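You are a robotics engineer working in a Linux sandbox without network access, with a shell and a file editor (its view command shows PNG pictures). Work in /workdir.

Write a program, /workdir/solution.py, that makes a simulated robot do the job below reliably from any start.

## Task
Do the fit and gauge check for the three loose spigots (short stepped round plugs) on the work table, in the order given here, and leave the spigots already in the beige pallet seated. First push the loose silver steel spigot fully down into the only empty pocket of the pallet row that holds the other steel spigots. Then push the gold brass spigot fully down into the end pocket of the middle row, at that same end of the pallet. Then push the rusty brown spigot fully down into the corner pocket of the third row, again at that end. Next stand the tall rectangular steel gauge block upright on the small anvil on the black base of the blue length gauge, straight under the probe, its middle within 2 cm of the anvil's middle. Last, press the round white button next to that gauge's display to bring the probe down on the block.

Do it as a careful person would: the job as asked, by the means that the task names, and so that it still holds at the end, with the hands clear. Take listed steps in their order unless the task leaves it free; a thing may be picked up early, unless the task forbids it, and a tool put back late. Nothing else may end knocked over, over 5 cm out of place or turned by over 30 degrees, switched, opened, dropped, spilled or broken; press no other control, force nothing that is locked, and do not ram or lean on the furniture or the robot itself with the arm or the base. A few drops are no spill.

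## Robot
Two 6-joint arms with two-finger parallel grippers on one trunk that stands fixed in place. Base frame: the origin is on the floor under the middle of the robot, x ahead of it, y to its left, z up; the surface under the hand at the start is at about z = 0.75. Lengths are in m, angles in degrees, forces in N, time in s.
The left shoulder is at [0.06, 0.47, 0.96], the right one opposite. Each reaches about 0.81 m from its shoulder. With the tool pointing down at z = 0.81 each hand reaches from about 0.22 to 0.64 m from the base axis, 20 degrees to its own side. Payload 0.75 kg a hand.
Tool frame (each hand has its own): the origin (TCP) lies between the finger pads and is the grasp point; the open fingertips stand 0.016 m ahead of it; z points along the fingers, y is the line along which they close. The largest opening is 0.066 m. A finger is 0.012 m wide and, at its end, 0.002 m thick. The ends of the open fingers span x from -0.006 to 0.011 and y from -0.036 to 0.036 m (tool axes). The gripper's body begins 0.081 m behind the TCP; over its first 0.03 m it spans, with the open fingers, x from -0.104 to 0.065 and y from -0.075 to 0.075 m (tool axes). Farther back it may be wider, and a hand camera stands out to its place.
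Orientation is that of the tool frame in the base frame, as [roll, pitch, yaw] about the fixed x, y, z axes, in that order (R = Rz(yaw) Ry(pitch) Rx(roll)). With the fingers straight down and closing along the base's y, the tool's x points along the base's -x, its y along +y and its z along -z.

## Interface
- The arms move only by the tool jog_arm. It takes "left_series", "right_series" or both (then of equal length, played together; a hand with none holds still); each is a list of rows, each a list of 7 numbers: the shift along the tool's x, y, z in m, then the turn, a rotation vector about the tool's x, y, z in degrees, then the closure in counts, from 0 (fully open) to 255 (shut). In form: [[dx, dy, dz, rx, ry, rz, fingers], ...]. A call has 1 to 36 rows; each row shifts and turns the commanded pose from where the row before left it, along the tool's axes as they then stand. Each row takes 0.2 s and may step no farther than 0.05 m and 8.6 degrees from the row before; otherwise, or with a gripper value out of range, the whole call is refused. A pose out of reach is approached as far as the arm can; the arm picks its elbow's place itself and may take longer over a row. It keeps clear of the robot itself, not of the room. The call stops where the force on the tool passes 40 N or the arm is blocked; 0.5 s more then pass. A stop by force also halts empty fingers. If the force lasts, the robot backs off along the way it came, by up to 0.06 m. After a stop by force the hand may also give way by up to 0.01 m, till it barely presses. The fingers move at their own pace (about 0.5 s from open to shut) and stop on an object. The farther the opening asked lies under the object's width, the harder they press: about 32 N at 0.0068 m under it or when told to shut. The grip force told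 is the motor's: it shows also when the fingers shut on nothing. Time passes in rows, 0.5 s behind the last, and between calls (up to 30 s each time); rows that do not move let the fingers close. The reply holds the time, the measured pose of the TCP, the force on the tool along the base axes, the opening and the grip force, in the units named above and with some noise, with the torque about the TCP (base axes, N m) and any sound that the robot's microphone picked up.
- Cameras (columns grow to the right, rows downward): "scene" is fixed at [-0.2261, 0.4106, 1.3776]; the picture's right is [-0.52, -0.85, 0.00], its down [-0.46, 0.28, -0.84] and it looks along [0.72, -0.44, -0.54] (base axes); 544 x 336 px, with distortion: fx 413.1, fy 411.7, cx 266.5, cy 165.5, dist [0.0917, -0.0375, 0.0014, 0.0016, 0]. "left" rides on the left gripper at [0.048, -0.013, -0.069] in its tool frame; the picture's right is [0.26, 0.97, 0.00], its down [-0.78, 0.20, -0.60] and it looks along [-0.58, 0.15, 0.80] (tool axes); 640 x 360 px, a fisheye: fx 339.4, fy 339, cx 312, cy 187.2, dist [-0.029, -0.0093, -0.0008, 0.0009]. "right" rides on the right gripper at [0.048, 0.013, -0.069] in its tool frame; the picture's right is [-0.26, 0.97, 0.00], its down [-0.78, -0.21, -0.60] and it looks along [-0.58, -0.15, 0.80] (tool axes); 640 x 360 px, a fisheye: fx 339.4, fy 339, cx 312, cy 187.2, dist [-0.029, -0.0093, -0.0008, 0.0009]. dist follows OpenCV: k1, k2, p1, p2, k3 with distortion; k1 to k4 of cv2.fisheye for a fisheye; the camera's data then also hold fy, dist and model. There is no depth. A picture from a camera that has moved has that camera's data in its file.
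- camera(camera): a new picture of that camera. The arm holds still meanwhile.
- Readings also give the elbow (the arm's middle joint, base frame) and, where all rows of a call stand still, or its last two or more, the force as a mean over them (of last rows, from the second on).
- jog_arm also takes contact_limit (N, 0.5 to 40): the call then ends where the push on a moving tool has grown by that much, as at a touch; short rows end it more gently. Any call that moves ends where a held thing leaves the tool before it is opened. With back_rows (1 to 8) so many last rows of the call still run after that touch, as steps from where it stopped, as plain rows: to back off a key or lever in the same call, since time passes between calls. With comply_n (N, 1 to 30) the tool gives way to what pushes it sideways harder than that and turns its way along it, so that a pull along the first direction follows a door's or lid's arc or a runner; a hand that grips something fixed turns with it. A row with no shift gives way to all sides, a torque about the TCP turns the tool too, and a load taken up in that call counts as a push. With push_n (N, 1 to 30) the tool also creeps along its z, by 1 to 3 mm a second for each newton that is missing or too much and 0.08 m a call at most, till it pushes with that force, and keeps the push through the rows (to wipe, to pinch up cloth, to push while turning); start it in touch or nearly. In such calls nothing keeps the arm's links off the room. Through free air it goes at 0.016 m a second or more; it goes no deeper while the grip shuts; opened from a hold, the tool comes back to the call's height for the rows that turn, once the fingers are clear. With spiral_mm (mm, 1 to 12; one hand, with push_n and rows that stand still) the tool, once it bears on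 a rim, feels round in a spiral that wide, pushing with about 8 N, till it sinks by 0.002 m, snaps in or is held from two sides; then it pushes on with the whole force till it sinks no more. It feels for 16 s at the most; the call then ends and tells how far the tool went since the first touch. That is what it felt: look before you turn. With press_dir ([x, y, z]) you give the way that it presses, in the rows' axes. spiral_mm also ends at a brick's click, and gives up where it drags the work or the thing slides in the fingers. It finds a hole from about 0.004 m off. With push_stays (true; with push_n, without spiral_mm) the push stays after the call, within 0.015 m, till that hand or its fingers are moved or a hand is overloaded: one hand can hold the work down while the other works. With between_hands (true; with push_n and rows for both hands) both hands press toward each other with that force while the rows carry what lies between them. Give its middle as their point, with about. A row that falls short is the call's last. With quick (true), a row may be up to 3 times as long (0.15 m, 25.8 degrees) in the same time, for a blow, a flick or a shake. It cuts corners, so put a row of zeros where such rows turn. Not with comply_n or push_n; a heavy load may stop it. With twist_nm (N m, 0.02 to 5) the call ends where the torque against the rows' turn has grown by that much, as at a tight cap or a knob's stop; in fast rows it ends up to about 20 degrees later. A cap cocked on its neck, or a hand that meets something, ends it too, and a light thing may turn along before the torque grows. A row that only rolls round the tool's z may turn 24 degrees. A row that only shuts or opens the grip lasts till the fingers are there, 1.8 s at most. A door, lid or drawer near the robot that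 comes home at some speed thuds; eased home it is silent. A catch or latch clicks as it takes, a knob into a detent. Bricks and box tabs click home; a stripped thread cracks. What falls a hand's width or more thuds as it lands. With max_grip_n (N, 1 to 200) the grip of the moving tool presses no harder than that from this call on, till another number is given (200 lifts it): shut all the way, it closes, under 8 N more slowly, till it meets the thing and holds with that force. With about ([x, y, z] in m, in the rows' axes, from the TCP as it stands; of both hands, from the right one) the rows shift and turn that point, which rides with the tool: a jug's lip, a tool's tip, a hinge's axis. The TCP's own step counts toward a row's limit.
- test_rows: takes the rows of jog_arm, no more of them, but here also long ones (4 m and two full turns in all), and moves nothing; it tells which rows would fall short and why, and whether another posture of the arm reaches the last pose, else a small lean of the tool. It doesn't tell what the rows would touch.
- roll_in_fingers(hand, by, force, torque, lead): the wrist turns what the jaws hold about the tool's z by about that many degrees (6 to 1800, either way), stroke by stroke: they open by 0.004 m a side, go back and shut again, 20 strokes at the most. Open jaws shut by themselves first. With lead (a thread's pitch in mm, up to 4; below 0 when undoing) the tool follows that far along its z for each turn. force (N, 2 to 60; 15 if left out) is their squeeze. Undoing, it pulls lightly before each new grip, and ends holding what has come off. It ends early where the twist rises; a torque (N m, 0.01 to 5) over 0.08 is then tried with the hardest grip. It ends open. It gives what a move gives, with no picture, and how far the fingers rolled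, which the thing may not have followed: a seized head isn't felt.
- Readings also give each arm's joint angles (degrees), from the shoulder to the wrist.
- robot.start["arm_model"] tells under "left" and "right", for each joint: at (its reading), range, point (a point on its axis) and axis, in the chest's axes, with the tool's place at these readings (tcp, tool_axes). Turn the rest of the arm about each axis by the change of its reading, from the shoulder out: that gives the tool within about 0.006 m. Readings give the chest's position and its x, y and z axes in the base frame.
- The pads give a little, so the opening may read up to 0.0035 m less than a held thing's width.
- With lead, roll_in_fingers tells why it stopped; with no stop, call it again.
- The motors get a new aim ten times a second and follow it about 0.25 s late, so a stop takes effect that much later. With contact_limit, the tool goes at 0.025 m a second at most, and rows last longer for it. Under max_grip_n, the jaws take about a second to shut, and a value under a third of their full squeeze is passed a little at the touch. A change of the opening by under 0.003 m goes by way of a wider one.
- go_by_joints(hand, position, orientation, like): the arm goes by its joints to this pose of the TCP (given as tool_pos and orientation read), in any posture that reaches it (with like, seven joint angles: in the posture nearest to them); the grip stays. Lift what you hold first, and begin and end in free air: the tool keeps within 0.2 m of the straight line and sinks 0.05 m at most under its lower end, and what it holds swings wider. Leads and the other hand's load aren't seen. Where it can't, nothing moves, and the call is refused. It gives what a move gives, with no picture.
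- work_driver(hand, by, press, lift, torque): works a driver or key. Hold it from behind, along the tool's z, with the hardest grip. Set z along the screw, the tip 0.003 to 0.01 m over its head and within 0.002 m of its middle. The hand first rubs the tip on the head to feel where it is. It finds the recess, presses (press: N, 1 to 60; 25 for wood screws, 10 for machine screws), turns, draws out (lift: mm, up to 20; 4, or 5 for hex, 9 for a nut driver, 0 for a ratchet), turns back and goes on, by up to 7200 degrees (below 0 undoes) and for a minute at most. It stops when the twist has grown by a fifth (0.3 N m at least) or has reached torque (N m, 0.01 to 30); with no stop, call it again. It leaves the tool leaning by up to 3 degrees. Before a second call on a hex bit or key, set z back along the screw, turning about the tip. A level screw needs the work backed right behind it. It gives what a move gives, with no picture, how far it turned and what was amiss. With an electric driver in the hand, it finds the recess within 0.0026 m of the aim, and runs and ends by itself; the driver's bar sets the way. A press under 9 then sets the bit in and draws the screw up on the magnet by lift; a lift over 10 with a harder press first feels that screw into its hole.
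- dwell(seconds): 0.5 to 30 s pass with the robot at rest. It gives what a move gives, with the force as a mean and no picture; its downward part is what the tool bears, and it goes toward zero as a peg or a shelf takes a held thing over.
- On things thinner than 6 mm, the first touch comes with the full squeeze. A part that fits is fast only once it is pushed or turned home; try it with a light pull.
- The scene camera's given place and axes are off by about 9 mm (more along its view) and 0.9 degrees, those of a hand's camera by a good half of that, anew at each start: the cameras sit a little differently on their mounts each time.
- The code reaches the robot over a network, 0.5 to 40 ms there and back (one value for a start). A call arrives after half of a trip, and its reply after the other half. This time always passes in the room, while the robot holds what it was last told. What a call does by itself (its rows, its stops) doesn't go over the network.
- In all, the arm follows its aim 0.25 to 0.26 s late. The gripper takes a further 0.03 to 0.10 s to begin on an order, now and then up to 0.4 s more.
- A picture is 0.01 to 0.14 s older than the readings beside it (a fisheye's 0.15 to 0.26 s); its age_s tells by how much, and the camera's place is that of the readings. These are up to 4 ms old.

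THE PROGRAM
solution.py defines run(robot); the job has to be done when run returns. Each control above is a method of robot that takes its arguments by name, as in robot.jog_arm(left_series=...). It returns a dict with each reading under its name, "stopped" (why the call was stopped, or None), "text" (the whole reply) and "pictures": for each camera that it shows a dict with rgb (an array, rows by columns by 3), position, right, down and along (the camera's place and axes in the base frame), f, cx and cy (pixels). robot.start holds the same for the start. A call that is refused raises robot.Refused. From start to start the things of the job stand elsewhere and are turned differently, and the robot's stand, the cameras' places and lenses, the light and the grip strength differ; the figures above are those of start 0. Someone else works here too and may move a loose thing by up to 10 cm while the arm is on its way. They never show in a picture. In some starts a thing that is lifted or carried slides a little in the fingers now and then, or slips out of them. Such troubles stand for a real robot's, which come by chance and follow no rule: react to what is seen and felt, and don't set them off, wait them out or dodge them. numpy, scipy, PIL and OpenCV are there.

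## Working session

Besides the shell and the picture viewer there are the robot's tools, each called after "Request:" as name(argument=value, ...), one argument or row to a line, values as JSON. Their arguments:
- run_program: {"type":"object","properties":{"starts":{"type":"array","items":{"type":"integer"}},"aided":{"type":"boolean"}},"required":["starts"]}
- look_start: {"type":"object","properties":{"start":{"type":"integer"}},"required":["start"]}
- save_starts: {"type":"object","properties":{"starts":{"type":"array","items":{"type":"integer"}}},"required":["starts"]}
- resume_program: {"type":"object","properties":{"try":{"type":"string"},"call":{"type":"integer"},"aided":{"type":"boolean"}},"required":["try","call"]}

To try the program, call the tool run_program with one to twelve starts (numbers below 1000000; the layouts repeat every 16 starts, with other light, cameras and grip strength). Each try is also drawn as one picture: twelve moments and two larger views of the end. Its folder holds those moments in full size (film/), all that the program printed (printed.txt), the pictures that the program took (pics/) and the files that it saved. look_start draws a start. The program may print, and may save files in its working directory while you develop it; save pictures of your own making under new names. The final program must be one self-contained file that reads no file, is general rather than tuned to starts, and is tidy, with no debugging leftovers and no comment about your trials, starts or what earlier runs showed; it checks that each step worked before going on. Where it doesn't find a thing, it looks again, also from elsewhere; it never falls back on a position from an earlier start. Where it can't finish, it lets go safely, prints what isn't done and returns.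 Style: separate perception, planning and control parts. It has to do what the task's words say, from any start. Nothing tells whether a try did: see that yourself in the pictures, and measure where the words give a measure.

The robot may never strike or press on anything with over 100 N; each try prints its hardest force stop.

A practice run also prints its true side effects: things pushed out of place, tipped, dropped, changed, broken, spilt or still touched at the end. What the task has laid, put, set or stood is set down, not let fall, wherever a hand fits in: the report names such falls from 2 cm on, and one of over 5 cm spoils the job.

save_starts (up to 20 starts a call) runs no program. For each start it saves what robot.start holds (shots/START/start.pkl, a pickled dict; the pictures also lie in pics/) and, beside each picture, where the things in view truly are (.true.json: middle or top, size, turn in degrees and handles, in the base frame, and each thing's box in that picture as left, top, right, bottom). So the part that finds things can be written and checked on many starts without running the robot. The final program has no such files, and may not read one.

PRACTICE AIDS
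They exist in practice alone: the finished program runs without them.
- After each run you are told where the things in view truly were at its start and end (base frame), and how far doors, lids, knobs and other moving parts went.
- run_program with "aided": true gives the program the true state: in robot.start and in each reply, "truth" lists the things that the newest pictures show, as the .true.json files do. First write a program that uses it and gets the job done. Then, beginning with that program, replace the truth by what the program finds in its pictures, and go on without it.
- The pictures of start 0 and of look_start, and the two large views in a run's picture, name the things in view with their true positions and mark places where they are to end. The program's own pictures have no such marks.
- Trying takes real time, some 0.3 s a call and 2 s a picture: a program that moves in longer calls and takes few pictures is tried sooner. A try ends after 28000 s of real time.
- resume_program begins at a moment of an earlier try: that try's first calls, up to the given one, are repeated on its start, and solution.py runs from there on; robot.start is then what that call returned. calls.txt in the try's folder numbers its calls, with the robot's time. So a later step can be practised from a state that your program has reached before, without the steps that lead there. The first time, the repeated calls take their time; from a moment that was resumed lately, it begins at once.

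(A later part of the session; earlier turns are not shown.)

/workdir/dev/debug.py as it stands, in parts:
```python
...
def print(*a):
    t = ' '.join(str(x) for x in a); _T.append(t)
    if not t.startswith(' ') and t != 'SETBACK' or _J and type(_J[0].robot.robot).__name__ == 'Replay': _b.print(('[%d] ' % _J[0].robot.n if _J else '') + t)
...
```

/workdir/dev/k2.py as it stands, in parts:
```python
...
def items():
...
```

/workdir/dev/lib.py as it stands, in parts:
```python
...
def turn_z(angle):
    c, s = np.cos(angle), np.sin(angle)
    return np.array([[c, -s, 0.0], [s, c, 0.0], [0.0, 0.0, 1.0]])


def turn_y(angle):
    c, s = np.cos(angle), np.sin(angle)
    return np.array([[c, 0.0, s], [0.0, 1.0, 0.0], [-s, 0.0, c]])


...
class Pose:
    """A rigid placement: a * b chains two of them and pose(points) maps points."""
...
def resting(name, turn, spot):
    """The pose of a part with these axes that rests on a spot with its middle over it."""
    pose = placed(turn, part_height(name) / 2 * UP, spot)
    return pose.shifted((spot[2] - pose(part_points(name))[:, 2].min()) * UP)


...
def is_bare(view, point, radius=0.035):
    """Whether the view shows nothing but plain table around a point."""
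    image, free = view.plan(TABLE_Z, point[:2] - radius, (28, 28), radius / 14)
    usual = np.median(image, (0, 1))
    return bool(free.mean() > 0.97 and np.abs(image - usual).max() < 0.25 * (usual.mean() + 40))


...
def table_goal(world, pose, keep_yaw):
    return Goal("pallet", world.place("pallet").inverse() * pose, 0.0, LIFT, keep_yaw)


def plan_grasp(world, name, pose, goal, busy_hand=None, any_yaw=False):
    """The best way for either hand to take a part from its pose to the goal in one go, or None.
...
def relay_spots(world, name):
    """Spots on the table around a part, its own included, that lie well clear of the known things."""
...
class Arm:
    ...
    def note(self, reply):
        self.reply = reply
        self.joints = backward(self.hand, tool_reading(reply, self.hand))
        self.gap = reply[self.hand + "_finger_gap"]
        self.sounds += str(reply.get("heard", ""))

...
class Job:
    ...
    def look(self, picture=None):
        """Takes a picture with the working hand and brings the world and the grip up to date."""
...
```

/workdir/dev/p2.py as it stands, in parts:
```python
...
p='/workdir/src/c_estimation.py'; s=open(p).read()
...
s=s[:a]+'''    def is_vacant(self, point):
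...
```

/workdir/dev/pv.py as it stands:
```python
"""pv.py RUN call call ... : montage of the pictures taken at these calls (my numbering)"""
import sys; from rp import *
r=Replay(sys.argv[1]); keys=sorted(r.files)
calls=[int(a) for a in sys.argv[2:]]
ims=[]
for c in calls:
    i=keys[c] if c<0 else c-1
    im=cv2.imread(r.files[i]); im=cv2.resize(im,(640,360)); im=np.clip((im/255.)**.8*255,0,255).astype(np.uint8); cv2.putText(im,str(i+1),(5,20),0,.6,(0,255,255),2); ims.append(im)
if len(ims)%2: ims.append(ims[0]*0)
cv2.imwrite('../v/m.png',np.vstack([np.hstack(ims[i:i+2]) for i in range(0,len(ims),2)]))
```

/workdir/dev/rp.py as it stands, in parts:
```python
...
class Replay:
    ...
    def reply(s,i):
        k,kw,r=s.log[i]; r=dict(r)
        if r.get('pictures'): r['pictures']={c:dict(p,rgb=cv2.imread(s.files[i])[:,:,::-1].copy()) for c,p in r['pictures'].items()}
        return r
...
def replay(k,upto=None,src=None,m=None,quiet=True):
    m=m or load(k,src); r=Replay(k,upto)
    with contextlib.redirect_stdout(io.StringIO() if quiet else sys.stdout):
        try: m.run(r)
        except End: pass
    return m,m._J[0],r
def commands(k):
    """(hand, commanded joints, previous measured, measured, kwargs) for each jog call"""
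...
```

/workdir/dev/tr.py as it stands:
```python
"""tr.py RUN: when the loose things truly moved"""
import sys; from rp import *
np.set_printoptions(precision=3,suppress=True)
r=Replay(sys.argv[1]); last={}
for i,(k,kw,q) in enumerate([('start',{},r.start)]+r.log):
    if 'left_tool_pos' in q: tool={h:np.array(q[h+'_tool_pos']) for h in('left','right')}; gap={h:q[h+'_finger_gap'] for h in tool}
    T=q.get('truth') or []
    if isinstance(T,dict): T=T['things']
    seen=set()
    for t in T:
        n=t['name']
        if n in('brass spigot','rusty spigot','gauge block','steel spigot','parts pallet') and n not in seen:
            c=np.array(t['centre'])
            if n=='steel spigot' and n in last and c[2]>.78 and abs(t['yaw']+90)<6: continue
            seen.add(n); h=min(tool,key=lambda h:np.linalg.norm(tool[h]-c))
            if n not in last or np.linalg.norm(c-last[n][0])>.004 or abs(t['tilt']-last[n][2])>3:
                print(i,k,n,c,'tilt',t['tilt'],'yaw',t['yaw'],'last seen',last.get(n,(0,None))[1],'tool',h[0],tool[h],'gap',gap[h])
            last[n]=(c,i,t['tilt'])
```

Request:
run_program(
  starts=[64,78,69,73,67,75],
  aided=true,
)

```text
start 64: the program ran to its end; ended at 518 s after 240 calls; force stops 0; side effects: none; picture: runs/018_start64/film.png
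truly, at the start (base frame, m): steel spigot middle [0.478, 0.162, 0.765], turned 145.0 degrees; fifth front pallet pocket top [0.327, 0.285, 0.767], turned -91.0 degrees; brass spigot middle [0.343, 0.148, 0.765], turned -75.0 degrees; fifth middle pallet pocket top [0.395, 0.283, 0.767], turned -91.0 degrees; rusty spigot middle [0.406, 0.104, 0.765], turned -72.0 degrees; fifth back pallet pocket top [0.489, 0.281, 0.767], turned -91.0 degrees; gauge block middle [0.329, 0.036, 0.775], turned -71.0 degrees; gauge anvil top [0.7, 0.165, 0.785], turned -90.0 degrees; white measure button middle [0.606, 0.13, 0.776], slid to -0.0 (shut 0.0, open 0.004); steel spigot middle [0.326, 0.356, 0.783], turned -89.0 degrees; steel spigot middle [0.331, 0.428, 0.783], turned -91.0 degrees; parts pallet middle [0.43, 0.426, 0.765], turned -91.0 degrees; steel spigot middle [0.332, 0.499, 0.783], turned -91.0 degrees; gauge probe middle [0.7, 0.165, 0.975], slid to 0.0 (shut 0.0, open 0.11); steel spigot middle [0.331, 0.575, 0.783], turned -92.0 degrees; red stop button middle [0.615, -0.05, 0.814], slid to -0.0 (shut 0.0, open 0.004)
truly, at the end (base frame, m): steel spigot middle [0.329, 0.284, 0.783], turned 150.0 degrees; fifth front pallet pocket top [0.327, 0.285, 0.767], turned -91.0 degrees; brass spigot middle [0.398, 0.281, 0.783], turned -80.0 degrees; fifth middle pallet pocket top [0.395, 0.283, 0.767], turned -91.0 degrees; rusty spigot middle [0.49, 0.279, 0.783], turned -74.0 degrees; fifth back pallet pocket top [0.489, 0.281, 0.767], turned -91.0 degrees; gauge block middle [0.701, 0.161, 0.81], turned -96.0 degrees; gauge anvil top [0.7, 0.165, 0.785], turned -90.0 degrees; white measure button middle [0.606, 0.13, 0.776], slid to -0.0 (shut 0.0, open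 0.004); vice jaw middle [0.29, -0.54, 0.82], slid to 0.0 (shut 0.0, open 0.08); vice screw bar middle [0.215, -0.54, 0.796], turned to 0.0 degrees (shut 0.0, open 200.0); steel spigot middle [0.332, 0.499, 0.783], turned -91.0 degrees; steel spigot middle [0.331, 0.428, 0.783], turned -91.0 degrees; steel spigot middle [0.331, 0.575, 0.783], turned -92.0 degrees; steel spigot middle [0.326, 0.356, 0.783], turned -89.0 degrees; parts pallet middle [0.43, 0.426, 0.765], turned -91.0 degrees
truly, parts that move: white measure button slides from 0 (shut) to 4 (open) mm: -0 at the start, -0 to 4 on the way, -0 at the end; gauge probe slides from 0 (shut) to 110 (open) mm: 0 at the start, 0 to 0 on the way, 0 at the end; red stop button slides from 0 (shut) to 4 (open) mm: -0 at the start, -0 to -0 on the way, -0 at the end; green wheel button slides from 0 (shut) to 4 (open) mm: -0 at the start, -0 to -0 on the way, -0 at the end; blue cycle button slides from 0 (shut) to 4 (open) mm: -0 at the start, -0 to -0 on the way, -0 at the end; hatch switch turns from 0 (shut) to 90 (open) degrees: 0 at the start, 0 to 0 on the way, 0 at the end; chuck switch turns from 0 (shut) to 90 (open) degrees: 0 at the start, 0 to 0 on the way, 0 at the end; vice jaw slides from 0 (shut) to 80 (open) mm: 0 at the start, 0 to 0 on the way, 0 at the end
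[78] DROP brass spigot 7 mm before the edge
[81] Setback: dropped for the test.
[188] Setback: the gauge block isn't in the fingers.
[237] The job is done.
[240] calls 240 cpu 55 wall 823

start 78: the program ran to its end; ended at 866 s after 354 calls; force stops 0; side effects: none; picture: runs/018_start78/film.png
truly, at the start (base frame, m): steel spigot middle [0.395, -0.271, 0.765], turned 1.0 degrees; fifth front pallet pocket top [0.424, -0.05, 0.767], turned -135.0 degrees; brass spigot middle [0.326, -0.134, 0.765], turned 94.0 degrees; fifth middle pallet pocket top [0.472, -0.098, 0.767], turned -135.0 degrees; rusty spigot middle [0.303, -0.215, 0.765], turned -95.0 degrees; fifth back pallet pocket top [0.538, -0.165, 0.767], turned -135.0 degrees; gauge block middle [0.31, -0.308, 0.775], turned 95.0 degrees; gauge anvil top [0.435, -0.555, 0.785], turned -135.0 degrees; white measure button middle [0.344, -0.513, 0.776], slid to -0.0 (shut 0.0, open 0.004); gauge probe middle [0.435, -0.555, 0.975], slid to 0.0 (shut 0.0, open 0.11); steel spigot middle [0.474, 0.001, 0.783], turned -135.0 degrees; green wheel button middle [0.262, -0.608, 0.814], slid to -0.0 (shut 0.0, open 0.004); steel spigot middle [0.525, 0.052, 0.783], turned -135.0 degrees; red stop button middle [0.223, -0.647, 0.814], slid to -0.0 (shut 0.0, open 0.004); steel spigot middle [0.576, 0.103, 0.783], turned -135.0 degrees; parts pallet middle [0.596, -0.019, 0.765], turned -135.0 degrees
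truly, at the end (base frame, m): steel spigot middle [0.425, -0.049, 0.783], turned -1.0 degrees; fifth front pallet pocket top [0.424, -0.05, 0.767], turned -135.0 degrees; brass spigot middle [0.473, -0.098, 0.783], turned -113.0 degrees; fifth middle pallet pocket top [0.472, -0.098, 0.767], turned -135.0 degrees; rusty spigot middle [0.541, -0.164, 0.783], turned -84.0 degrees; fifth back pallet pocket top [0.538, -0.165, 0.767], turned -135.0 degrees; gauge block middle [0.431, -0.553, 0.81], turned 122.0 degrees; gauge anvil top [0.435, -0.555, 0.785], turned -135.0 degrees; white measure button middle [0.344, -0.513, 0.776], slid to -0.0 (shut 0.0, open 0.004); gauge probe middle [0.435, -0.555, 0.975], slid to 0.0 (shut 0.0, open 0.11); green wheel button middle [0.262, -0.608, 0.814], slid to -0.0 (shut 0.0, open 0.004); red stop button middle [0.223, -0.647, 0.814], slid to -0.0 (shut 0.0, open 0.004); blue cycle button middle [0.184, -0.686, 0.814], slid to -0.0 (shut 0.0, open 0.004); yellow reset button middle [0.226, -0.728, 0.814], slid to -0.0 (shut 0.0, open 0.004); hatch switch middle [0.134, -0.735, 0.822], turned to 0.0 degrees (shut 0.0, open 90.0); main switch middle [0.203, -0.804, 0.821], turned to 90.0 degrees (shut 0.0, open 90.0)
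truly, parts that move: white measure button slides from 0 (shut) to 4 (open) mm: -0 at the start, -0 to 4 on the way, -0 at the end; gauge probe slides from 0 (shut) to 110 (open) mm: 0 at the start, 0 to 0 on the way, 0 at the end; green wheel button slides from 0 (shut) to 4 (open) mm: -0 at the start, -0 to -0 on the way, -0 at the end; red stop button slides from 0 (shut) to 4 (open) mm: -0 at the start, -0 to -0 on the way, -0 at the end; blue cycle button slides from 0 (shut) to 4 (open) mm: -0 at the start, -0 to -0 on the way, -0 at the end; yellow reset button slides from 0 (shut) to 4 (open) mm: -0 at the start, -0 to -0 on the way, -0 at the end; hatch switch turns from 0 (shut) to 90 (open) degrees: 0 at the start, 0 to 0 on the way, 0 at the end; main switch turns from 0 (shut) to 90 (open) degrees: 90 at the start, 90 to 90 on the way, 90 at the end
[132] DROP brass spigot 12 mm before the edge
[135] Setback: dropped for the test.
[277] DROP gauge block 12 mm before the edge
[280] Setback: dropped for the test.
[353] The job is done.
[354] calls 354 cpu 115 wall 1372

start 69: the program ran to its end; ended at 807 s after 330 calls; force stops 0; side effects: none; picture: runs/018_start69/film.png
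truly, at the start (base frame, m): steel spigot middle [0.442, -0.316, 0.765], turned 64.0 degrees; fifth front pallet pocket top [0.277, -0.165, 0.767], turned -91.0 degrees; brass spigot middle [0.321, -0.319, 0.765], turned 70.0 degrees; fifth middle pallet pocket top [0.345, -0.167, 0.767], turned -91.0 degrees; rusty spigot middle [0.29, -0.434, 0.765], turned -176.0 degrees; fifth back pallet pocket top [0.439, -0.169, 0.767], turned -91.0 degrees; gauge block middle [0.47, -0.392, 0.775], turned 153.0 degrees; gauge anvil top [0.65, -0.285, 0.785], turned -90.0 degrees; white measure button middle [0.556, -0.32, 0.776], slid to -0.0 (shut 0.0, open 0.004); gauge probe middle [0.65, -0.285, 0.975], slid to 0.0 (shut 0.0, open 0.11); green wheel button middle [0.565, -0.445, 0.814], slid to -0.0 (shut 0.0, open 0.004); red stop button middle [0.565, -0.5, 0.814], slid to -0.0 (shut 0.0, open 0.004); first table drawer middle [0.37, 0.516, 0.63], slid to 0.0 (shut 0.0, open 0.34); blue cycle button middle [0.565, -0.555, 0.814], slid to -0.0 (shut 0.0, open 0.004); steel spigot middle [0.276, -0.094, 0.783], turned -89.0 degrees; steel spigot middle [0.281, 0.125, 0.783], turned -92.0 degrees
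truly, at the end (base frame, m): steel spigot middle [0.277, -0.164, 0.783], turned 63.0 degrees; fifth front pallet pocket top [0.277, -0.165, 0.767], turned -91.0 degrees; brass spigot middle [0.344, -0.166, 0.783], turned -135.0 degrees; fifth middle pallet pocket top [0.345, -0.167, 0.767], turned -91.0 degrees; rusty spigot middle [0.439, -0.169, 0.783], turned -171.0 degrees; fifth back pallet pocket top [0.439, -0.169, 0.767], turned -91.0 degrees; gauge block middle [0.647, -0.285, 0.81], turned 167.0 degrees; gauge anvil top [0.65, -0.285, 0.785], turned -90.0 degrees; white measure button middle [0.556, -0.32, 0.776], slid to -0.0 (shut 0.0, open 0.004); green wheel button middle [0.565, -0.445, 0.814], slid to -0.0 (shut 0.0, open 0.004); red stop button middle [0.565, -0.5, 0.814], slid to -0.0 (shut 0.0, open 0.004); blue cycle button middle [0.565, -0.555, 0.814], slid to -0.0 (shut 0.0, open 0.004); hatch switch middle [0.565, -0.625, 0.822], turned to 0.0 degrees (shut 0.0, open 90.0); gauge probe middle [0.65, -0.285, 0.975], slid to 0.0 (shut 0.0, open 0.11)
truly, parts that move: white measure button slides from 0 (shut) to 4 (open) mm: -0 at the start, -0 to 3.5 on the way, -0 at the end; gauge probe slides from 0 (shut) to 110 (open) mm: 0 at the start, 0 to 32.9 on the way, 0 at the end; green wheel button slides from 0 (shut) to 4 (open) mm: -0 at the start, -0 to -0 on the way, -0 at the end; red stop button slides from 0 (shut) to 4 (open) mm: -0 at the start, -0 to -0 on the way, -0 at the end; first table drawer slides from 0 (shut) to 340 (open) mm: 0 at the start, 0 to 0 on the way, 0 at the end; blue cycle button slides from 0 (shut) to 4 (open) mm: -0 at the start, -0 to -0 on the way, -0 at the end; hatch switch turns from 0 (shut) to 90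 (open) degrees: 0 at the start, 0 to 0 on the way, 0 at the end; second table drawer slides from 0 (shut) to 340 (open) mm: 0 at the start, 0 to 0 on the way, 0 at the end
[139] DROP brass spigot 9 mm before the edge
[142] Setback: dropped for the test.
[181] Setback: something stands too close to the brass spigot.
[185] Setback: no hand can bring the brass spigot to its place.
[280] DROP gauge block 9 mm before the edge
[283] Setback: dropped for the test.
[329] The job is done.
[330] calls 330 cpu 140 wall 1233

start 73: the program ran to its end; ended at 1223 s after 426 calls; force stops 1, the hardest at 46 N; side effects: none; picture: runs/018_start73/film.png
truly, at the start (base frame, m): steel spigot middle [0.44, 0.299, 0.765], turned 3.0 degrees; fifth front pallet pocket top [0.335, 0.43, 0.767], turned -90.0 degrees; brass spigot middle [0.369, 0.271, 0.765], turned 146.0 degrees; fifth middle pallet pocket top [0.403, 0.43, 0.767], turned -90.0 degrees; rusty spigot middle [0.336, 0.131, 0.765], turned -90.0 degrees; fifth back pallet pocket top [0.497, 0.43, 0.767], turned -90.0 degrees; gauge block middle [0.517, 0.143, 0.775], turned -20.0 degrees; gauge anvil top [0.7, 0.265, 0.785], turned -90.0 degrees; white measure button middle [0.606, 0.23, 0.776], slid to -0.0 (shut 0.0, open 0.004); steel spigot middle [0.335, 0.502, 0.783], turned -90.0 degrees; steel spigot middle [0.335, 0.574, 0.783], turned -90.0 degrees; parts pallet middle [0.435, 0.574, 0.765], turned -90.0 degrees; steel spigot middle [0.335, 0.646, 0.783], turned -90.0 degrees; blue cycle button middle [0.615, -0.005, 0.814], slid to -0.0 (shut 0.0, open 0.004); red stop button middle [0.615, 0.05, 0.814], slid to -0.0 (shut 0.0, open 0.004); hatch switch middle [0.615, -0.075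, 0.822], turned to 0.0 degrees (shut 0.0, open 90.0)
truly, at the end (base frame, m): steel spigot middle [0.338, 0.429, 0.783], turned 7.0 degrees; fifth front pallet pocket top [0.335, 0.43, 0.767], turned -90.0 degrees; brass spigot middle [0.406, 0.429, 0.783], turned -18.0 degrees; fifth middle pallet pocket top [0.403, 0.43, 0.767], turned -90.0 degrees; rusty spigot middle [0.5, 0.429, 0.783], turned -85.0 degrees; fifth back pallet pocket top [0.497, 0.43, 0.767], turned -90.0 degrees; gauge block middle [0.699, 0.26, 0.81], turned 132.0 degrees; gauge anvil top [0.7, 0.265, 0.785], turned -90.0 degrees; white measure button middle [0.606, 0.23, 0.776], slid to -0.0 (shut 0.0, open 0.004); vice jaw middle [0.289, -0.44, 0.82], slid to 0.0 (shut 0.0, open 0.08); vice screw bar middle [0.215, -0.44, 0.796], turned to 0.0 degrees (shut 0.0, open 200.0); steel spigot middle [0.335, 0.502, 0.783], turned -90.0 degrees; steel spigot middle [0.335, 0.574, 0.783], turned -90.0 degrees; steel spigot middle [0.335, 0.646, 0.783], turned -90.0 degrees; parts pallet middle [0.435, 0.574, 0.765], turned -90.0 degrees; steel spigot middle [0.335, 0.718, 0.783], turned -90.0 degrees
truly, parts that move: white measure button slides from 0 (shut) to 4 (open) mm: -0 at the start, -0 to 3.5 on the way, -0 at the end; blue cycle button slides from 0 (shut) to 4 (open) mm: -0 at the start, -0 to -0 on the way, -0 at the end; red stop button slides from 0 (shut) to 4 (open) mm: -0 at the start, -0 to -0 on the way, -0 at the end; hatch switch turns from 0 (shut) to 90 (open) degrees: 0 at the start, 0 to 0 on the way, 0 at the end; green wheel button slides from 0 (shut) to 4 (open) mm: -0 at the start, -0 to -0 on the way, -0 at the end; chuck switch turns from 0 (shut) to 90 (open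) degrees: 0 at the start, 0 to 0 on the way, 0 at the end; press ram slides from 0 (shut) to 73 (open) mm: -0 at the start, -0 to -0 on the way, -0 at the end; vice jaw slides from 0 (shut) to 80 (open) mm: 0 at the start, 0 to 0 on the way, 0 at the end
[85] DROP brass spigot 6 mm before the edge
[88] Setback: dropped for the test.
[168] Setback: the right arm stopped (stopped in row 15 (right hand): the force on the tool passed its limit at 46 N (the readings are from after the stop); the commanded pose is now the measured one).
[318] DROP gauge block 7 mm before the edge
[321] Setback: dropped for the test.
[340] Setback: the gauge block isn't where it was.
[425] The job is done.
[426] calls 426 cpu 273 wall 1884

start 67: the program ran to its end; ended at 905 s after 378 calls; force stops 0; side effects: none; picture: runs/018_start67/film.png
truly, at the start (base frame, m): steel spigot middle [0.358, -0.215, 0.765], turned 106.0 degrees; fifth front pallet pocket top [0.285, -0.116, 0.767], turned -90.0 degrees; brass spigot middle [0.253, -0.295, 0.765], turned 121.0 degrees; fifth middle pallet pocket top [0.353, -0.116, 0.767], turned -90.0 degrees; rusty spigot middle [0.329, -0.354, 0.765], turned 152.0 degrees; fifth back pallet pocket top [0.447, -0.116, 0.767], turned -90.0 degrees; gauge block middle [0.389, -0.336, 0.775], turned -1.0 degrees; gauge anvil top [0.65, -0.285, 0.785], turned -90.0 degrees; white measure button middle [0.556, -0.32, 0.776], slid to -0.0 (shut 0.0, open 0.004); steel spigot middle [0.285, 0.028, 0.783], turned -90.0 degrees; steel spigot middle [0.285, -0.044, 0.783], turned -90.0 degrees; steel spigot middle [0.285, 0.1, 0.783], turned -90.0 degrees; parts pallet middle [0.385, 0.028, 0.765], turned -90.0 degrees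; steel spigot middle [0.285, 0.172, 0.783], turned -90.0 degrees; green wheel button middle [0.565, -0.445, 0.814], slid to -0.0 (shut 0.0, open 0.004); red stop button middle [0.565, -0.5, 0.814], slid to -0.0 (shut 0.0, open 0.004)
truly, at the end (base frame, m): steel spigot middle [0.284, -0.115, 0.783], turned -20.0 degrees; fifth front pallet pocket top [0.285, -0.116, 0.767], turned -90.0 degrees; brass spigot middle [0.354, -0.115, 0.783], turned 122.0 degrees; fifth middle pallet pocket top [0.353, -0.116, 0.767], turned -90.0 degrees; rusty spigot middle [0.45, -0.114, 0.783], turned 160.0 degrees; fifth back pallet pocket top [0.447, -0.116, 0.767], turned -90.0 degrees; gauge block middle [0.649, -0.281, 0.81], turned -13.0 degrees; gauge anvil top [0.65, -0.285, 0.785], turned -90.0 degrees; white measure button middle [0.556, -0.32, 0.776], slid to -0.0 (shut 0.0, open 0.004); red stop button middle [0.565, -0.5, 0.814], slid to -0.0 (shut 0.0, open 0.004); green wheel button middle [0.565, -0.445, 0.814], slid to -0.0 (shut 0.0, open 0.004); blue cycle button middle [0.565, -0.555, 0.814], slid to -0.0 (shut 0.0, open 0.004); steel spigot middle [0.285, 0.172, 0.783], turned -90.0 degrees; hatch switch middle [0.565, -0.625, 0.822], turned to 0.0 degrees (shut 0.0, open 90.0)
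truly, parts that move: white measure button slides from 0 (shut) to 4 (open) mm: -0 at the start, -0 to 4 on the way, -0 at the end; green wheel button slides from 0 (shut) to 4 (open) mm: -0 at the start, -0 to -0 on the way, -0 at the end; red stop button slides from 0 (shut) to 4 (open) mm: -0 at the start, -0 to -0 on the way, -0 at the end; blue cycle button slides from 0 (shut) to 4 (open) mm: -0 at the start, -0 to -0 on the way, -0 at the end; gauge probe slides from 0 (shut) to 110 (open) mm: 0 at the start, 0 to 32.9 on the way, 0 at the end; hatch switch turns from 0 (shut) to 90 (open) degrees: 0 at the start, 0 to 0 on the way, 0 at the end; yellow reset button slides from 0 (shut) to 4 (open) mm: -0 at the start, -0 to -0 on the way, -0 at the end; chuck switch turns from 0 (shut) to 90 (open) degrees: 0 at the start, 0 to 0 on the way, 0 at the end
[78] DROP steel spigot 5 mm before the edge
[81] Setback: dropped for the test.
[269] DROP gauge block 4 mm before the edge
[272] Setback: dropped for the test.
[377] The job is done.
[378] calls 378 cpu 125 wall 1428

start 75: the program ran to its end; ended at 438 s after 151 calls; force stops 0; side effects: rusty spigot was not pressed home; picture: runs/018_start75/film.png
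truly, at the start (base frame, m): steel spigot middle [0.464, 0.14, 0.765], turned -110.0 degrees; fifth front pallet pocket top [0.335, 0.323, 0.767], turned -90.0 degrees; brass spigot middle [0.302, 0.172, 0.765], turned 11.0 degrees; fifth middle pallet pocket top [0.403, 0.323, 0.767], turned -90.0 degrees; rusty spigot middle [0.312, 0.046, 0.765], turned 8.0 degrees; fifth back pallet pocket top [0.497, 0.323, 0.767], turned -90.0 degrees; gauge block middle [0.4, 0.178, 0.775], turned -153.0 degrees; gauge anvil top [0.7, 0.165, 0.785], turned -90.0 degrees; white measure button middle [0.606, 0.13, 0.776], slid to -0.0 (shut 0.0, open 0.004); steel spigot middle [0.335, 0.467, 0.783], turned -90.0 degrees; steel spigot middle [0.335, 0.395, 0.783], turned -90.0 degrees; parts pallet middle [0.435, 0.467, 0.765], turned -90.0 degrees; steel spigot middle [0.335, 0.539, 0.783], turned -90.0 degrees; steel spigot middle [0.335, 0.611, 0.783], turned -90.0 degrees; green wheel button middle [0.615, 0.005, 0.814], slid to -0.0 (shut 0.0, open 0.004); red stop button middle [0.615, -0.05, 0.814], slid to -0.0 (shut 0.0, open 0.004)
truly, at the end (base frame, m): steel spigot middle [0.337, 0.322, 0.783], turned -111.0 degrees; fifth front pallet pocket top [0.335, 0.323, 0.767], turned -90.0 degrees; brass spigot middle [0.405, 0.322, 0.783], turned 14.0 degrees; fifth middle pallet pocket top [0.403, 0.323, 0.767], turned -90.0 degrees; rusty spigot middle [0.498, 0.192, 0.765], turned 39.0 degrees; fifth back pallet pocket top [0.497, 0.323, 0.767], turned -90.0 degrees; gauge block middle [0.4, 0.178, 0.775], turned -153.0 degrees; gauge anvil top [0.7, 0.165, 0.785], turned -90.0 degrees; white measure button middle [0.606, 0.13, 0.776], slid to -0.0 (shut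 0.0, open 0.004); vice jaw middle [0.289, -0.54, 0.82], slid to 0.0 (shut 0.0, open 0.08); vice screw bar middle [0.215, -0.54, 0.796], turned to 0.0 degrees (shut 0.0, open 200.0); steel spigot middle [0.335, 0.467, 0.783], turned -90.0 degrees; steel spigot middle [0.335, 0.539, 0.783], turned -90.0 degrees; steel spigot middle [0.335, 0.395, 0.783], turned -90.0 degrees; steel spigot middle [0.335, 0.611, 0.783], turned -90.0 degrees; parts pallet middle [0.435, 0.467, 0.765], turned -90.0 degrees
truly, parts that move: white measure button slides from 0 (shut) to 4 (open) mm: -0 at the start, -0 to -0 on the way, -0 at the end; green wheel button slides from 0 (shut) to 4 (open) mm: -0 at the start, -0 to -0 on the way, -0 at the end; red stop button slides from 0 (shut) to 4 (open) mm: -0 at the start, -0 to -0 on the way, -0 at the end; blue cycle button slides from 0 (shut) to 4 (open) mm: -0 at the start, -0 to -0 on the way, -0 at the end; hatch switch turns from 0 (shut) to 90 (open) degrees: 0 at the start, 0 to 0 on the way, 0 at the end; chuck switch turns from 0 (shut) to 90 (open) degrees: 0 at the start, 0 to 0 on the way, 0 at the end; vice jaw slides from 0 (shut) to 80 (open) mm: 0 at the start, 0 to 0 on the way, 0 at the end; vice screw bar turns from 0 (shut) to 200 (open) degrees: 0 at the start, 0 to 0 on the way, 0 at the end
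[119] DROP rusty spigot 11 mm before the edge
[122] Setback: dropped for the test.
[136] Setback: no hand can bring the rusty spigot to its place.
[143] Setback: no hand can bring the rusty spigot to its place.
[150] Giving up: no hand can bring the rusty spigot to its place. Not done: seat the rusty spigot, stand the gauge block on the anvil, press the gauge's button.
[151] calls 151 cpu 85 wall 674
```

```bash
cd /workdir && grep -vE "^    \[" runs/018_start75/trace.txt | sed 's/np\.float64//g; s/array//g' | tail -42 | cut -c1-170; echo; grep -n "46 N" -B14 -A4 runs/018_start73/trace.txt | cut -c1-200; cat dev/rp.py
```

```text
  [117 left]
  fit_held ('0.74 0.62', ([ 0.7,  0. , -1. , -0.3, -1.6,  0. ]))
  discover left ['gauge', 'pallet']
  note_parts {'gauge': (0.63, 0.405, 0.185)}
DROP rusty spigot 11 mm before the edge
Setback: dropped for the test.
SETBACK
  [123 left]
  [127 left]
  discover left ['gauge', 'pallet']
  note_parts {'gauge': (0.71, 0.405, 0.184)}
  locate_fallen None
  [130 left]
  discover left ['gauge', 'pallet']
  note_parts {}
  locate_fallen None
  [133 left]
  discover left ['gauge', 'pallet']
  note_parts {}
  locate_fallen ('0.40 1.00', ([0.502 , 0.2005, 0.7818]), 180, ([ 0.0011, -0.0018, -1.    ]))
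  [136 left]
  discover left ['gauge', 'pallet']
Setback: no hand can bring the rusty spigot to its place.
SETBACK
  [137 left]
  [140 left]
  discover left ['gauge', 'pallet']
  note_parts {}
  locate_fallen ('0.34 1.00', ([0.5014, 0.2002, 0.7821]), 180, ([ 0.0001, -0.0019, -1.    ]))
  [143 left]
  discover left ['gauge', 'pallet']
Setback: no hand can bring the rusty spigot to its place.
SETBACK
  [144 left]
  [147 left]
  discover left ['gauge', 'pallet']
  note_parts {}
  locate_fallen ('0.33 1.00', ([0.5011, 0.2004, 0.7825]), 180, ([ 0.0011, -0.0012, -1.    ]))
  [150 left]
  discover left ['gauge', 'pallet']
Giving up: no hand can bring the rusty spigot to its place. Not done: seat the rusty spigot, stand the gauge block on the anvil, press the gauge's button.
calls 151 cpu 85 wall 674

207-  [160 right]
208-  discover right ['gauge', 'pallet']
209-  note_parts {}
210-  locate_fallen None
211-    [162] drive r n=13 head [ 1 -1  1  0 -1  1] err [-0.14  1.8   1.9   1.05  1.37  1.55] mm [-19.5  -3.4 -15.7] F [26.5, 5.8, 22.5]
212-  [163 right]
213-  discover right ['gauge', 'pallet']
214-  note_parts {}
215-  locate_fallen None
216-    [165] drive r n=17 head [-1  1 -1  1  1  1] err [ 0.11 -0.14  0.31 -0.4  -0.37 -0.36] mm [-0.7 -0.4 -0.6] F [-14.7, 3.8, 0.0]
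217-  [166 right]
218-  discover right ['gauge', 'pallet']
219-  note_parts {}
220-  locate_fallen None
221:Setback: the right arm stopped (stopped in row 15 (right hand): the force on the tool passed its limit at 46 N (the readings are from after the stop); the commanded pose is now the measured one).
222-SETBACK
223-  [169 right]
224-    [173] drive r n=41 head [ 1  1  0  1 -1 -1] err [ 0.   -0.04 -0.05  0.    0.11  0.27] mm [-0.2  0.1  0.8] F [3.2, 2.9, 5.4]
225-  [174 right]
"""Replay of a logged try with the solution.py of that try (or another file)."""
import pickle, glob, sys, types, cv2, numpy as np, io, contextlib
class End(BaseException): pass
def folder(k): return sorted(glob.glob(f'/workdir/runs/{k}*'))[0]
class Replay:
    replay=1
    class Refused(Exception): pass
    def __init__(s,k,upto=None):
        s.dir=folder(k); s.start,s.log=pickle.load(open(s.dir+'/log.pkl','rb')); s.n=0; s.upto=upto or len(s.log)
        s.files=dict(zip([i for i,l in enumerate(s.log) if l[0]=='camera'],sorted([f for f in glob.glob(s.dir+'/pics/*.png') if not f.split('/')[-1].startswith('000')],key=lambda f:int(f.split('/')[-1].split('_')[0]))))
    def reply(s,i):
        k,kw,r=s.log[i]; r=dict(r)
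        if r.get('pictures'): r['pictures']={c:dict(p,rgb=cv2.imread(s.files[i])[:,:,::-1].copy()) for c,p in r['pictures'].items()}
        return r
    def __getattr__(s,k):
        def call(**kw):
            if s.n>=s.upto: raise End()
            assert s.log[s.n][0]==k,(s.n,k,s.log[s.n][0]); s.n+=1
            return s.reply(s.n-1)
        return call
def load(k,src=None):
    m=types.ModuleType('sol'); sys.modules['sol']=m; exec(compile(open(src or folder(k)+'/solution.py').read(),'sol','exec'),m.__dict__); return m
def replay(k,upto=None,src=None,m=None,quiet=True):
    m=m or load(k,src); r=Replay(k,upto)
    with contextlib.redirect_stdout(io.StringIO() if quiet else sys.stdout):
        try: m.run(r)
        except End: pass
    return m,m._J[0],r
def commands(k):
    """(hand, commanded joints, previous measured, measured, kwargs) for each jog call"""
    import lib as L
    start,log=pickle.load(open(folder(k)+'/log.pkl','rb')); cmd={}; out=[]; last={h:L.backward(h,L.tool_reading(start,h)) for h in L.HANDS}
    for i,(name,kw,r) in enumerate(log):
        if name=='go_by_joints': h=kw['hand']; cmd[h]=L.Pose(kw['position'],L.Rotation.from_euler('xyz',kw['orientation'],degrees=True).as_matrix())
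        elif name=='jog_arm':
            h=[a for a in kw if a.endswith('series')][0].split('_')[0]
            if h not in cmd: continue
            path=[L.backward(h,cmd[h])]
            for row in kw[h+'_series']: cmd[h]=cmd[h].stepped(np.r_[row[:3],np.array(row[3:6])*L.DEG]); path.append(L.backward(h,cmd[h]))
            out.append(dict(i=i+1,hand=h,path=np.array(path),before=last[h],after=L.backward(h,L.tool_reading(r,h)),r=r))
        else: continue
        last[h]=L.backward(h,L.tool_reading(r,h))
    return out
```

```bash
cd /workdir/dev && python pv.py 018_start75 133 136 140 143 && cp ../v/m.png ../v/m1.png; python pv.py 018_start73 163 166 169 174; sed -n 95,206p ../runs/018_start73/trace.txt | grep -vE "discover|^    \[" | sed 's/np\.float64//g; s/array//g' | tr '\n' ';' | cut -c1-2500; echo; python - <<'E'
from rp import *
for c in commands('018_start73'):
    if 158<=c['i']<=172: print(c['i'],c['hand'],np.degrees(c['before']).round(),'->',np.degrees(c['path'][-1]).round(),'got',np.degrees(c['after']).round(),c['r']['right_tool_pos'],c['r']['right_ft_force'])
E
```

```text
  [77 left];  inspect [-0.8 -1.   1.2];  [81 left];  inspect [-0.5 -1.2  2.1];  [84 left];  fit_held ('0.77 0.66', ([-0.3,  0.6, -2. ,  1.3,  1.8, -0. ]));  note_parts {'rusty': (0.58, 0.337, 0.13)};DROP brass spigot 6 mm before the edge;Setback: dropped for the test.;SETBACK;  [89 left];  [93 left];  note_parts {};  locate_fallen None;  [96 left];  note_parts {};  locate_fallen None;  [99 left];  note_parts {};  locate_fallen None;  [102 left];  note_parts {};  locate_fallen None;  [105 left];  note_parts {};  locate_fallen None;  [108 left];  note_parts {'gauge': (0.72, 0.518, 0.141)};  locate_fallen None;  [111 left];  note_parts {'gauge': (0.58, 0.519, 0.14)};  locate_fallen None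;  [114 left];  note_parts {};  locate_fallen None;  [117 left];  note_parts {};  locate_fallen None;  [121 left];  note_parts {};  locate_fallen None;  [125 left];  note_parts {'rusty': (0.53, 0.337, 0.129)};  locate_fallen None;  [128 left];  note_parts {};  locate_fallen None;  [131 left];  note_parts {};  locate_fallen None;  [135 left];  note_parts {};  locate_fallen None;  [140 left];  note_parts {};  locate_fallen None;  [143 left];  note_parts {};  locate_fallen None;  [146 left];  note_parts {};  locate_fallen None;  [155 right];  locate_fingers 0.99;

158 right [40. 41. 65. 39. 46. -3.] -> [36. 37. 70. 36. 47. -3.] got [37. 38. 70. 36. 46. -4.] [0.5001, -0.0377, 0.9083] [14.9, 10.5, 1.4]
159 right [37. 38. 70. 36. 46. -4.] -> [ 10.  10. 111.   4.  57.  -2.] got [ 10.  12. 111.   4.  57.  -2.] [0.4238, -0.3904, 0.8764] [13.5, 3.3, -4.6]
161 right [ 10.  12. 111.   4.  57.  -2.] -> [ 10.  10. 111.   4.  57.  -2.] got [ 10.  12. 112.   4.  57.  -2.] [0.4226, -0.3908, 0.8766] [8.2, 1.1, -5.1]
162 right [ 10.  12. 112.   4.  57.  -2.] -> [ 17. -14. 142.   4.  51.  -0.] got [ 17. -14. 140.   4.  49.  -2.] [0.2928, -0.3891, 0.8925] [26.5, 5.8, 22.5]
164 right [ 17. -14. 140.   4.  49.  -2.] -> [ 17. -14. 142.   4.  51.  -0.] got [ 17. -14. 140.   4.  49.  -2.] [0.2924, -0.3892, 0.8924] [22.7, 5.2, 21.7]
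165 right [ 17. -14. 140.   4.  49.  -2.] -> [-12.  13. 109.   5.  57.  -1.] got [-12.  13. 110.   5.  57.  -2.] [0.4329, -0.5337, 0.8762] [-14.7, 3.8, 0.0]
167 right [-12.  13. 110.   5.  57.  -2.] -> [-12.  13. 109.   5.  57.  -1.] got [-12.  13. 109.   5.  57.  -1.] [0.4346, -0.5345, 0.8766] [-8.2, 2.6, 0.5]
168 right [-12.  13. 109.   5.  57.  -1.] -> [-18. -12. 141.   4.  51.  -0.] got [-17.  -8. 137.   5.  49.   4.] [0.3131, -0.5314, 0.8791] [-4.5, 2.2, -6.6]
170 right [-17.  -8. 137.   5.  49.   4.] -> [-18. -12. 141.   4.  51.  -0.] got [-17.  -8. 136.   5.  50.   3.] [0.3137, -0.5314, 0.8795] [-6.8, 4.0, -6.1]
172 right [-17.  -8. 136.   5.  50.   3.] -> [47. 42. 65. 41. 44. -5.] got [47. 43. 65. 40. 45. -4.] [0.4269, 0.0575, 0.9017] [-15.7, -17.3, -0.1]
```

View /workdir/v/m1.png

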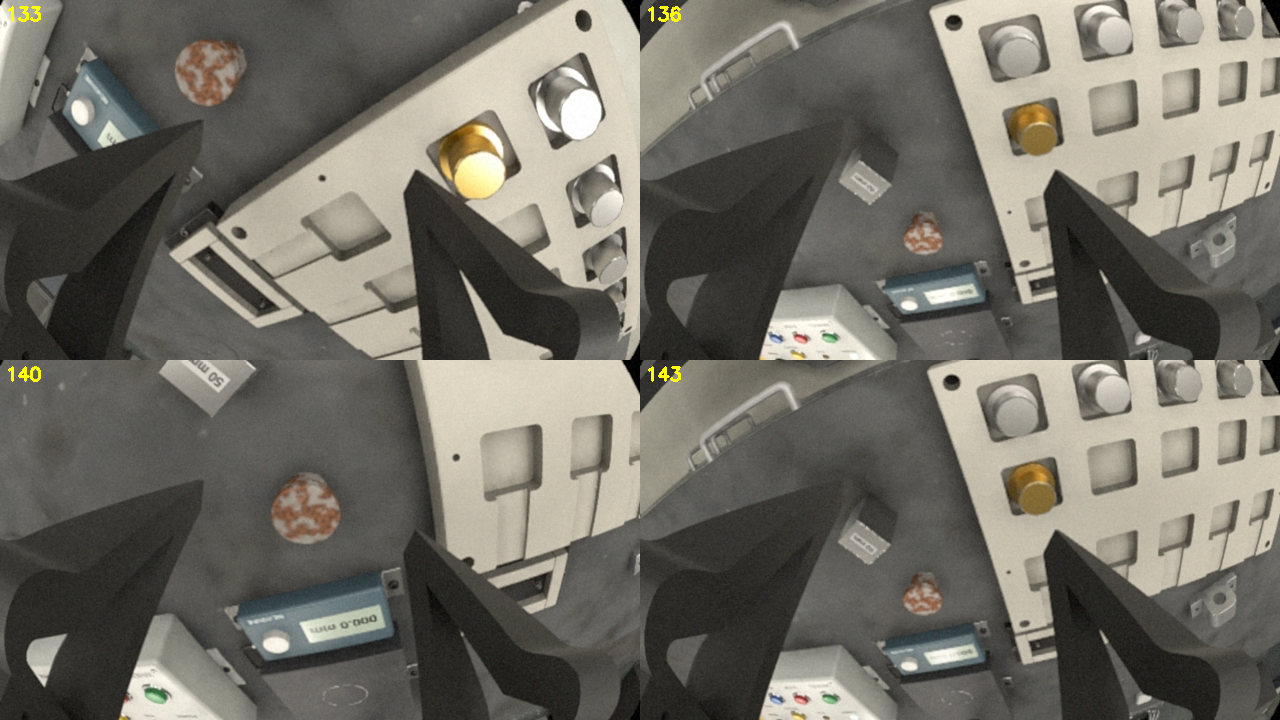

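View /workdir/v/m.png

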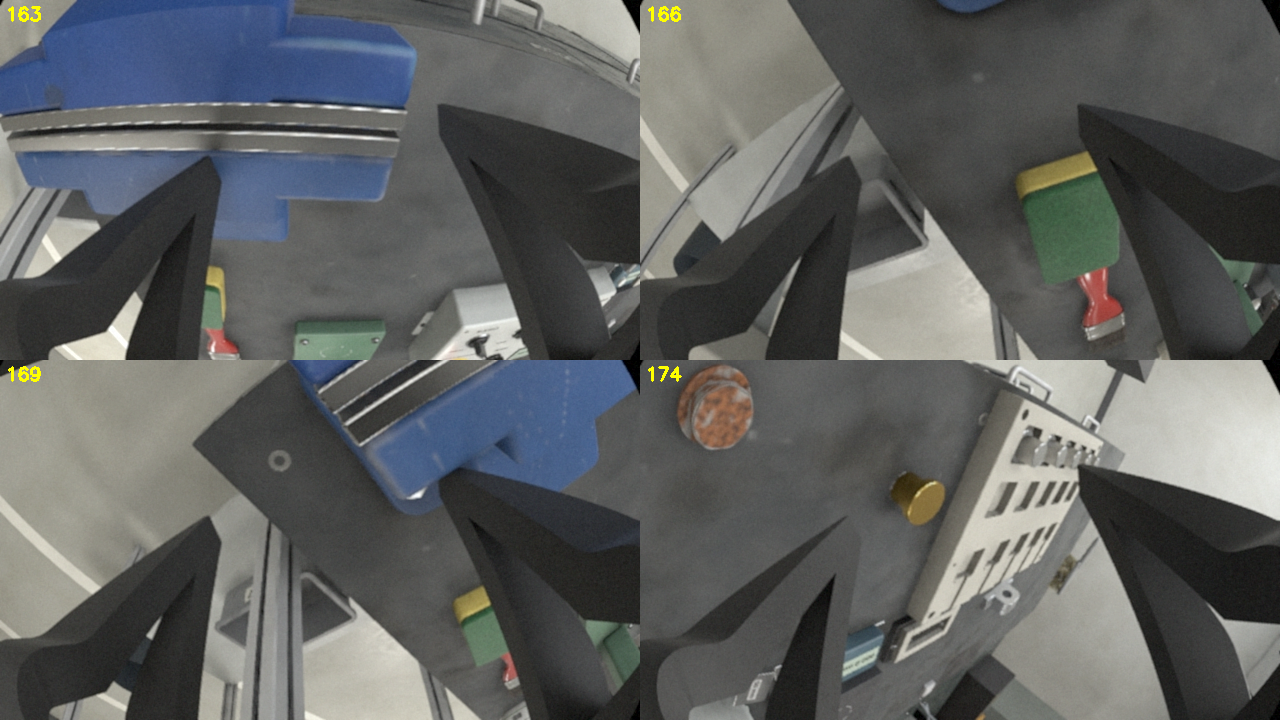

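```bash
cd /workdir/dev && python tr.py 018_start73 | grep -i brass | cut -c1-200 | head; python pv.py 018_start73 93 96 99 102; cat > t7.py <<'E'
from rp import *
m,j,r=replay('018_start75',upto=133)
import pickle
w=j.world; name='rusty spigot'
m,j,r=replay('018_start75',upto=135)
w=j.world; print({k:(v.p.round(3),round(v.lean*57)) for k,v in w.parts.items()})
j.arm.note(r.reply(134))
view=j.look(r.reply(135)['pictures']['left'])
S=m.relay_spots(w,name); print([(s[:2].round(2).tolist(),m.is_bare(view,s)) for s in S])
pose=w.parts[name]
for spot in S:
    o=[]
    for yaw in np.arange(12)*np.pi/6:
        turned=m.resting(name,m.turn_z(yaw)@m.turn_y(m.LYING_LEAN),spot)
        second=m.plan_grasp(w,name,turned,m.table_goal(w,m.Pose(spot),False),'left')
        first=second and m.plan_grasp(w,name,pose,m.table_goal(w,turned,True),'left')
        o.append('F' if first else 's' if second else '.')
    print(spot[:2].round(2),''.join(o))
E
python t7.py
```

```text
0 start brass spigot [0.369 0.271 0.765] tilt 0 yaw 146.0 last seen None tool r [0.288 0.022 1.003] gap 0.0659
83 jog_arm brass spigot [0.367 0.272 0.794] tilt 3 yaw 147.0 last seen 82 tool l [0.369 0.272 0.808] gap 0.0293
85 jog_arm brass spigot [0.392 0.373 0.808] tilt 2 yaw 148.0 last seen 84 tool l [0.394 0.373 0.822] gap 0.0293
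86 jog_arm brass spigot [0.398 0.299 0.765] tilt 180 yaw -138.0 last seen 85 tool l [0.395 0.373 0.824] gap 0.0659
211 jog_arm brass spigot [0.401 0.298 0.797] tilt 177 yaw -138.0 last seen 210 tool l [0.41  0.297 0.818] gap 0.0392
213 jog_arm brass spigot [0.395 0.302 0.796] tilt 103 yaw 166.0 last seen 212 tool l [0.401 0.317 0.812] gap 0.0392
215 jog_arm brass spigot [0.4   0.302 0.774] tilt 103 yaw 167.0 last seen 214 tool l [0.406 0.318 0.79 ] gap 0.0392
237 jog_arm brass spigot [0.397 0.301 0.796] tilt 101 yaw 167.0 last seen 236 tool l [0.393 0.291 0.802] gap 0.0293
239 jog_arm brass spigot [0.519 0.296 0.796] tilt 1 yaw -22.0 last seen 238 tool l [0.512 0.302 0.805] gap 0.0293
242 jog_arm brass spigot [0.517 0.3   0.776] tilt 2 yaw -21.0 last seen 241 tool l [0.509 0.306 0.786] gap 0.0293
{'gauge block': (array([0.405, 0.184, 0.75 ]), 0), 'steel spigot': (array([0.339, 0.327, 0.768]), 0), 'brass spigot': (array([0.407, 0.328, 0.768]), 0), 'rusty spigot': (array([0.502, 0.2  , 0.782]), 179)}
[135]   discover left ['gauge', 'pallet']
[([0.5, 0.2], False), ([0.3, 0.02], False), ([0.3, 0.08], False), ([0.3, 0.14], False), ([0.3, 0.2], False), ([0.36, 0.02], False), ([0.36, 0.08], False), ([0.36, 0.14], False), ([0.41, 0.02], False), ([0.41, 0.08], False), ([0.46, 0.02], False), ([0.46, 0.08], False), ([0.46, 0.14], False), ([0.46, 0.2], False), ([0.52, 0.02], False), ([0.52, 0.08], False), ([0.52, 0.14], False), ([0.52, 0.2], False)]
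[0.5 0.2] ............
[0.3  0.02] .sFs.....Fss
[0.3  0.08] s..F.....Fs.
[0.3  0.14] .........Fs.
[0.3 0.2] .........F..
[0.36 0.02] .Fss.s.F.Fs.
[0.36 0.08] .....s.FFFs.
[0.36 0.14] .......sss..
[0.41 0.02] ..ss.sss.FF.
[0.41 0.08] .F...ssF.F..
[0.46 0.02] ..ssssssFF..
[0.46 0.08] ..ss.sssFF..
[0.46 0.14] ........F...
[0.46 0.2 ] ............
[0.52 0.02] ....sssss...
[0.52 0.08] ...ss.sss...
[0.52 0.14] .......s....
[0.52 0.2 ] ............
```

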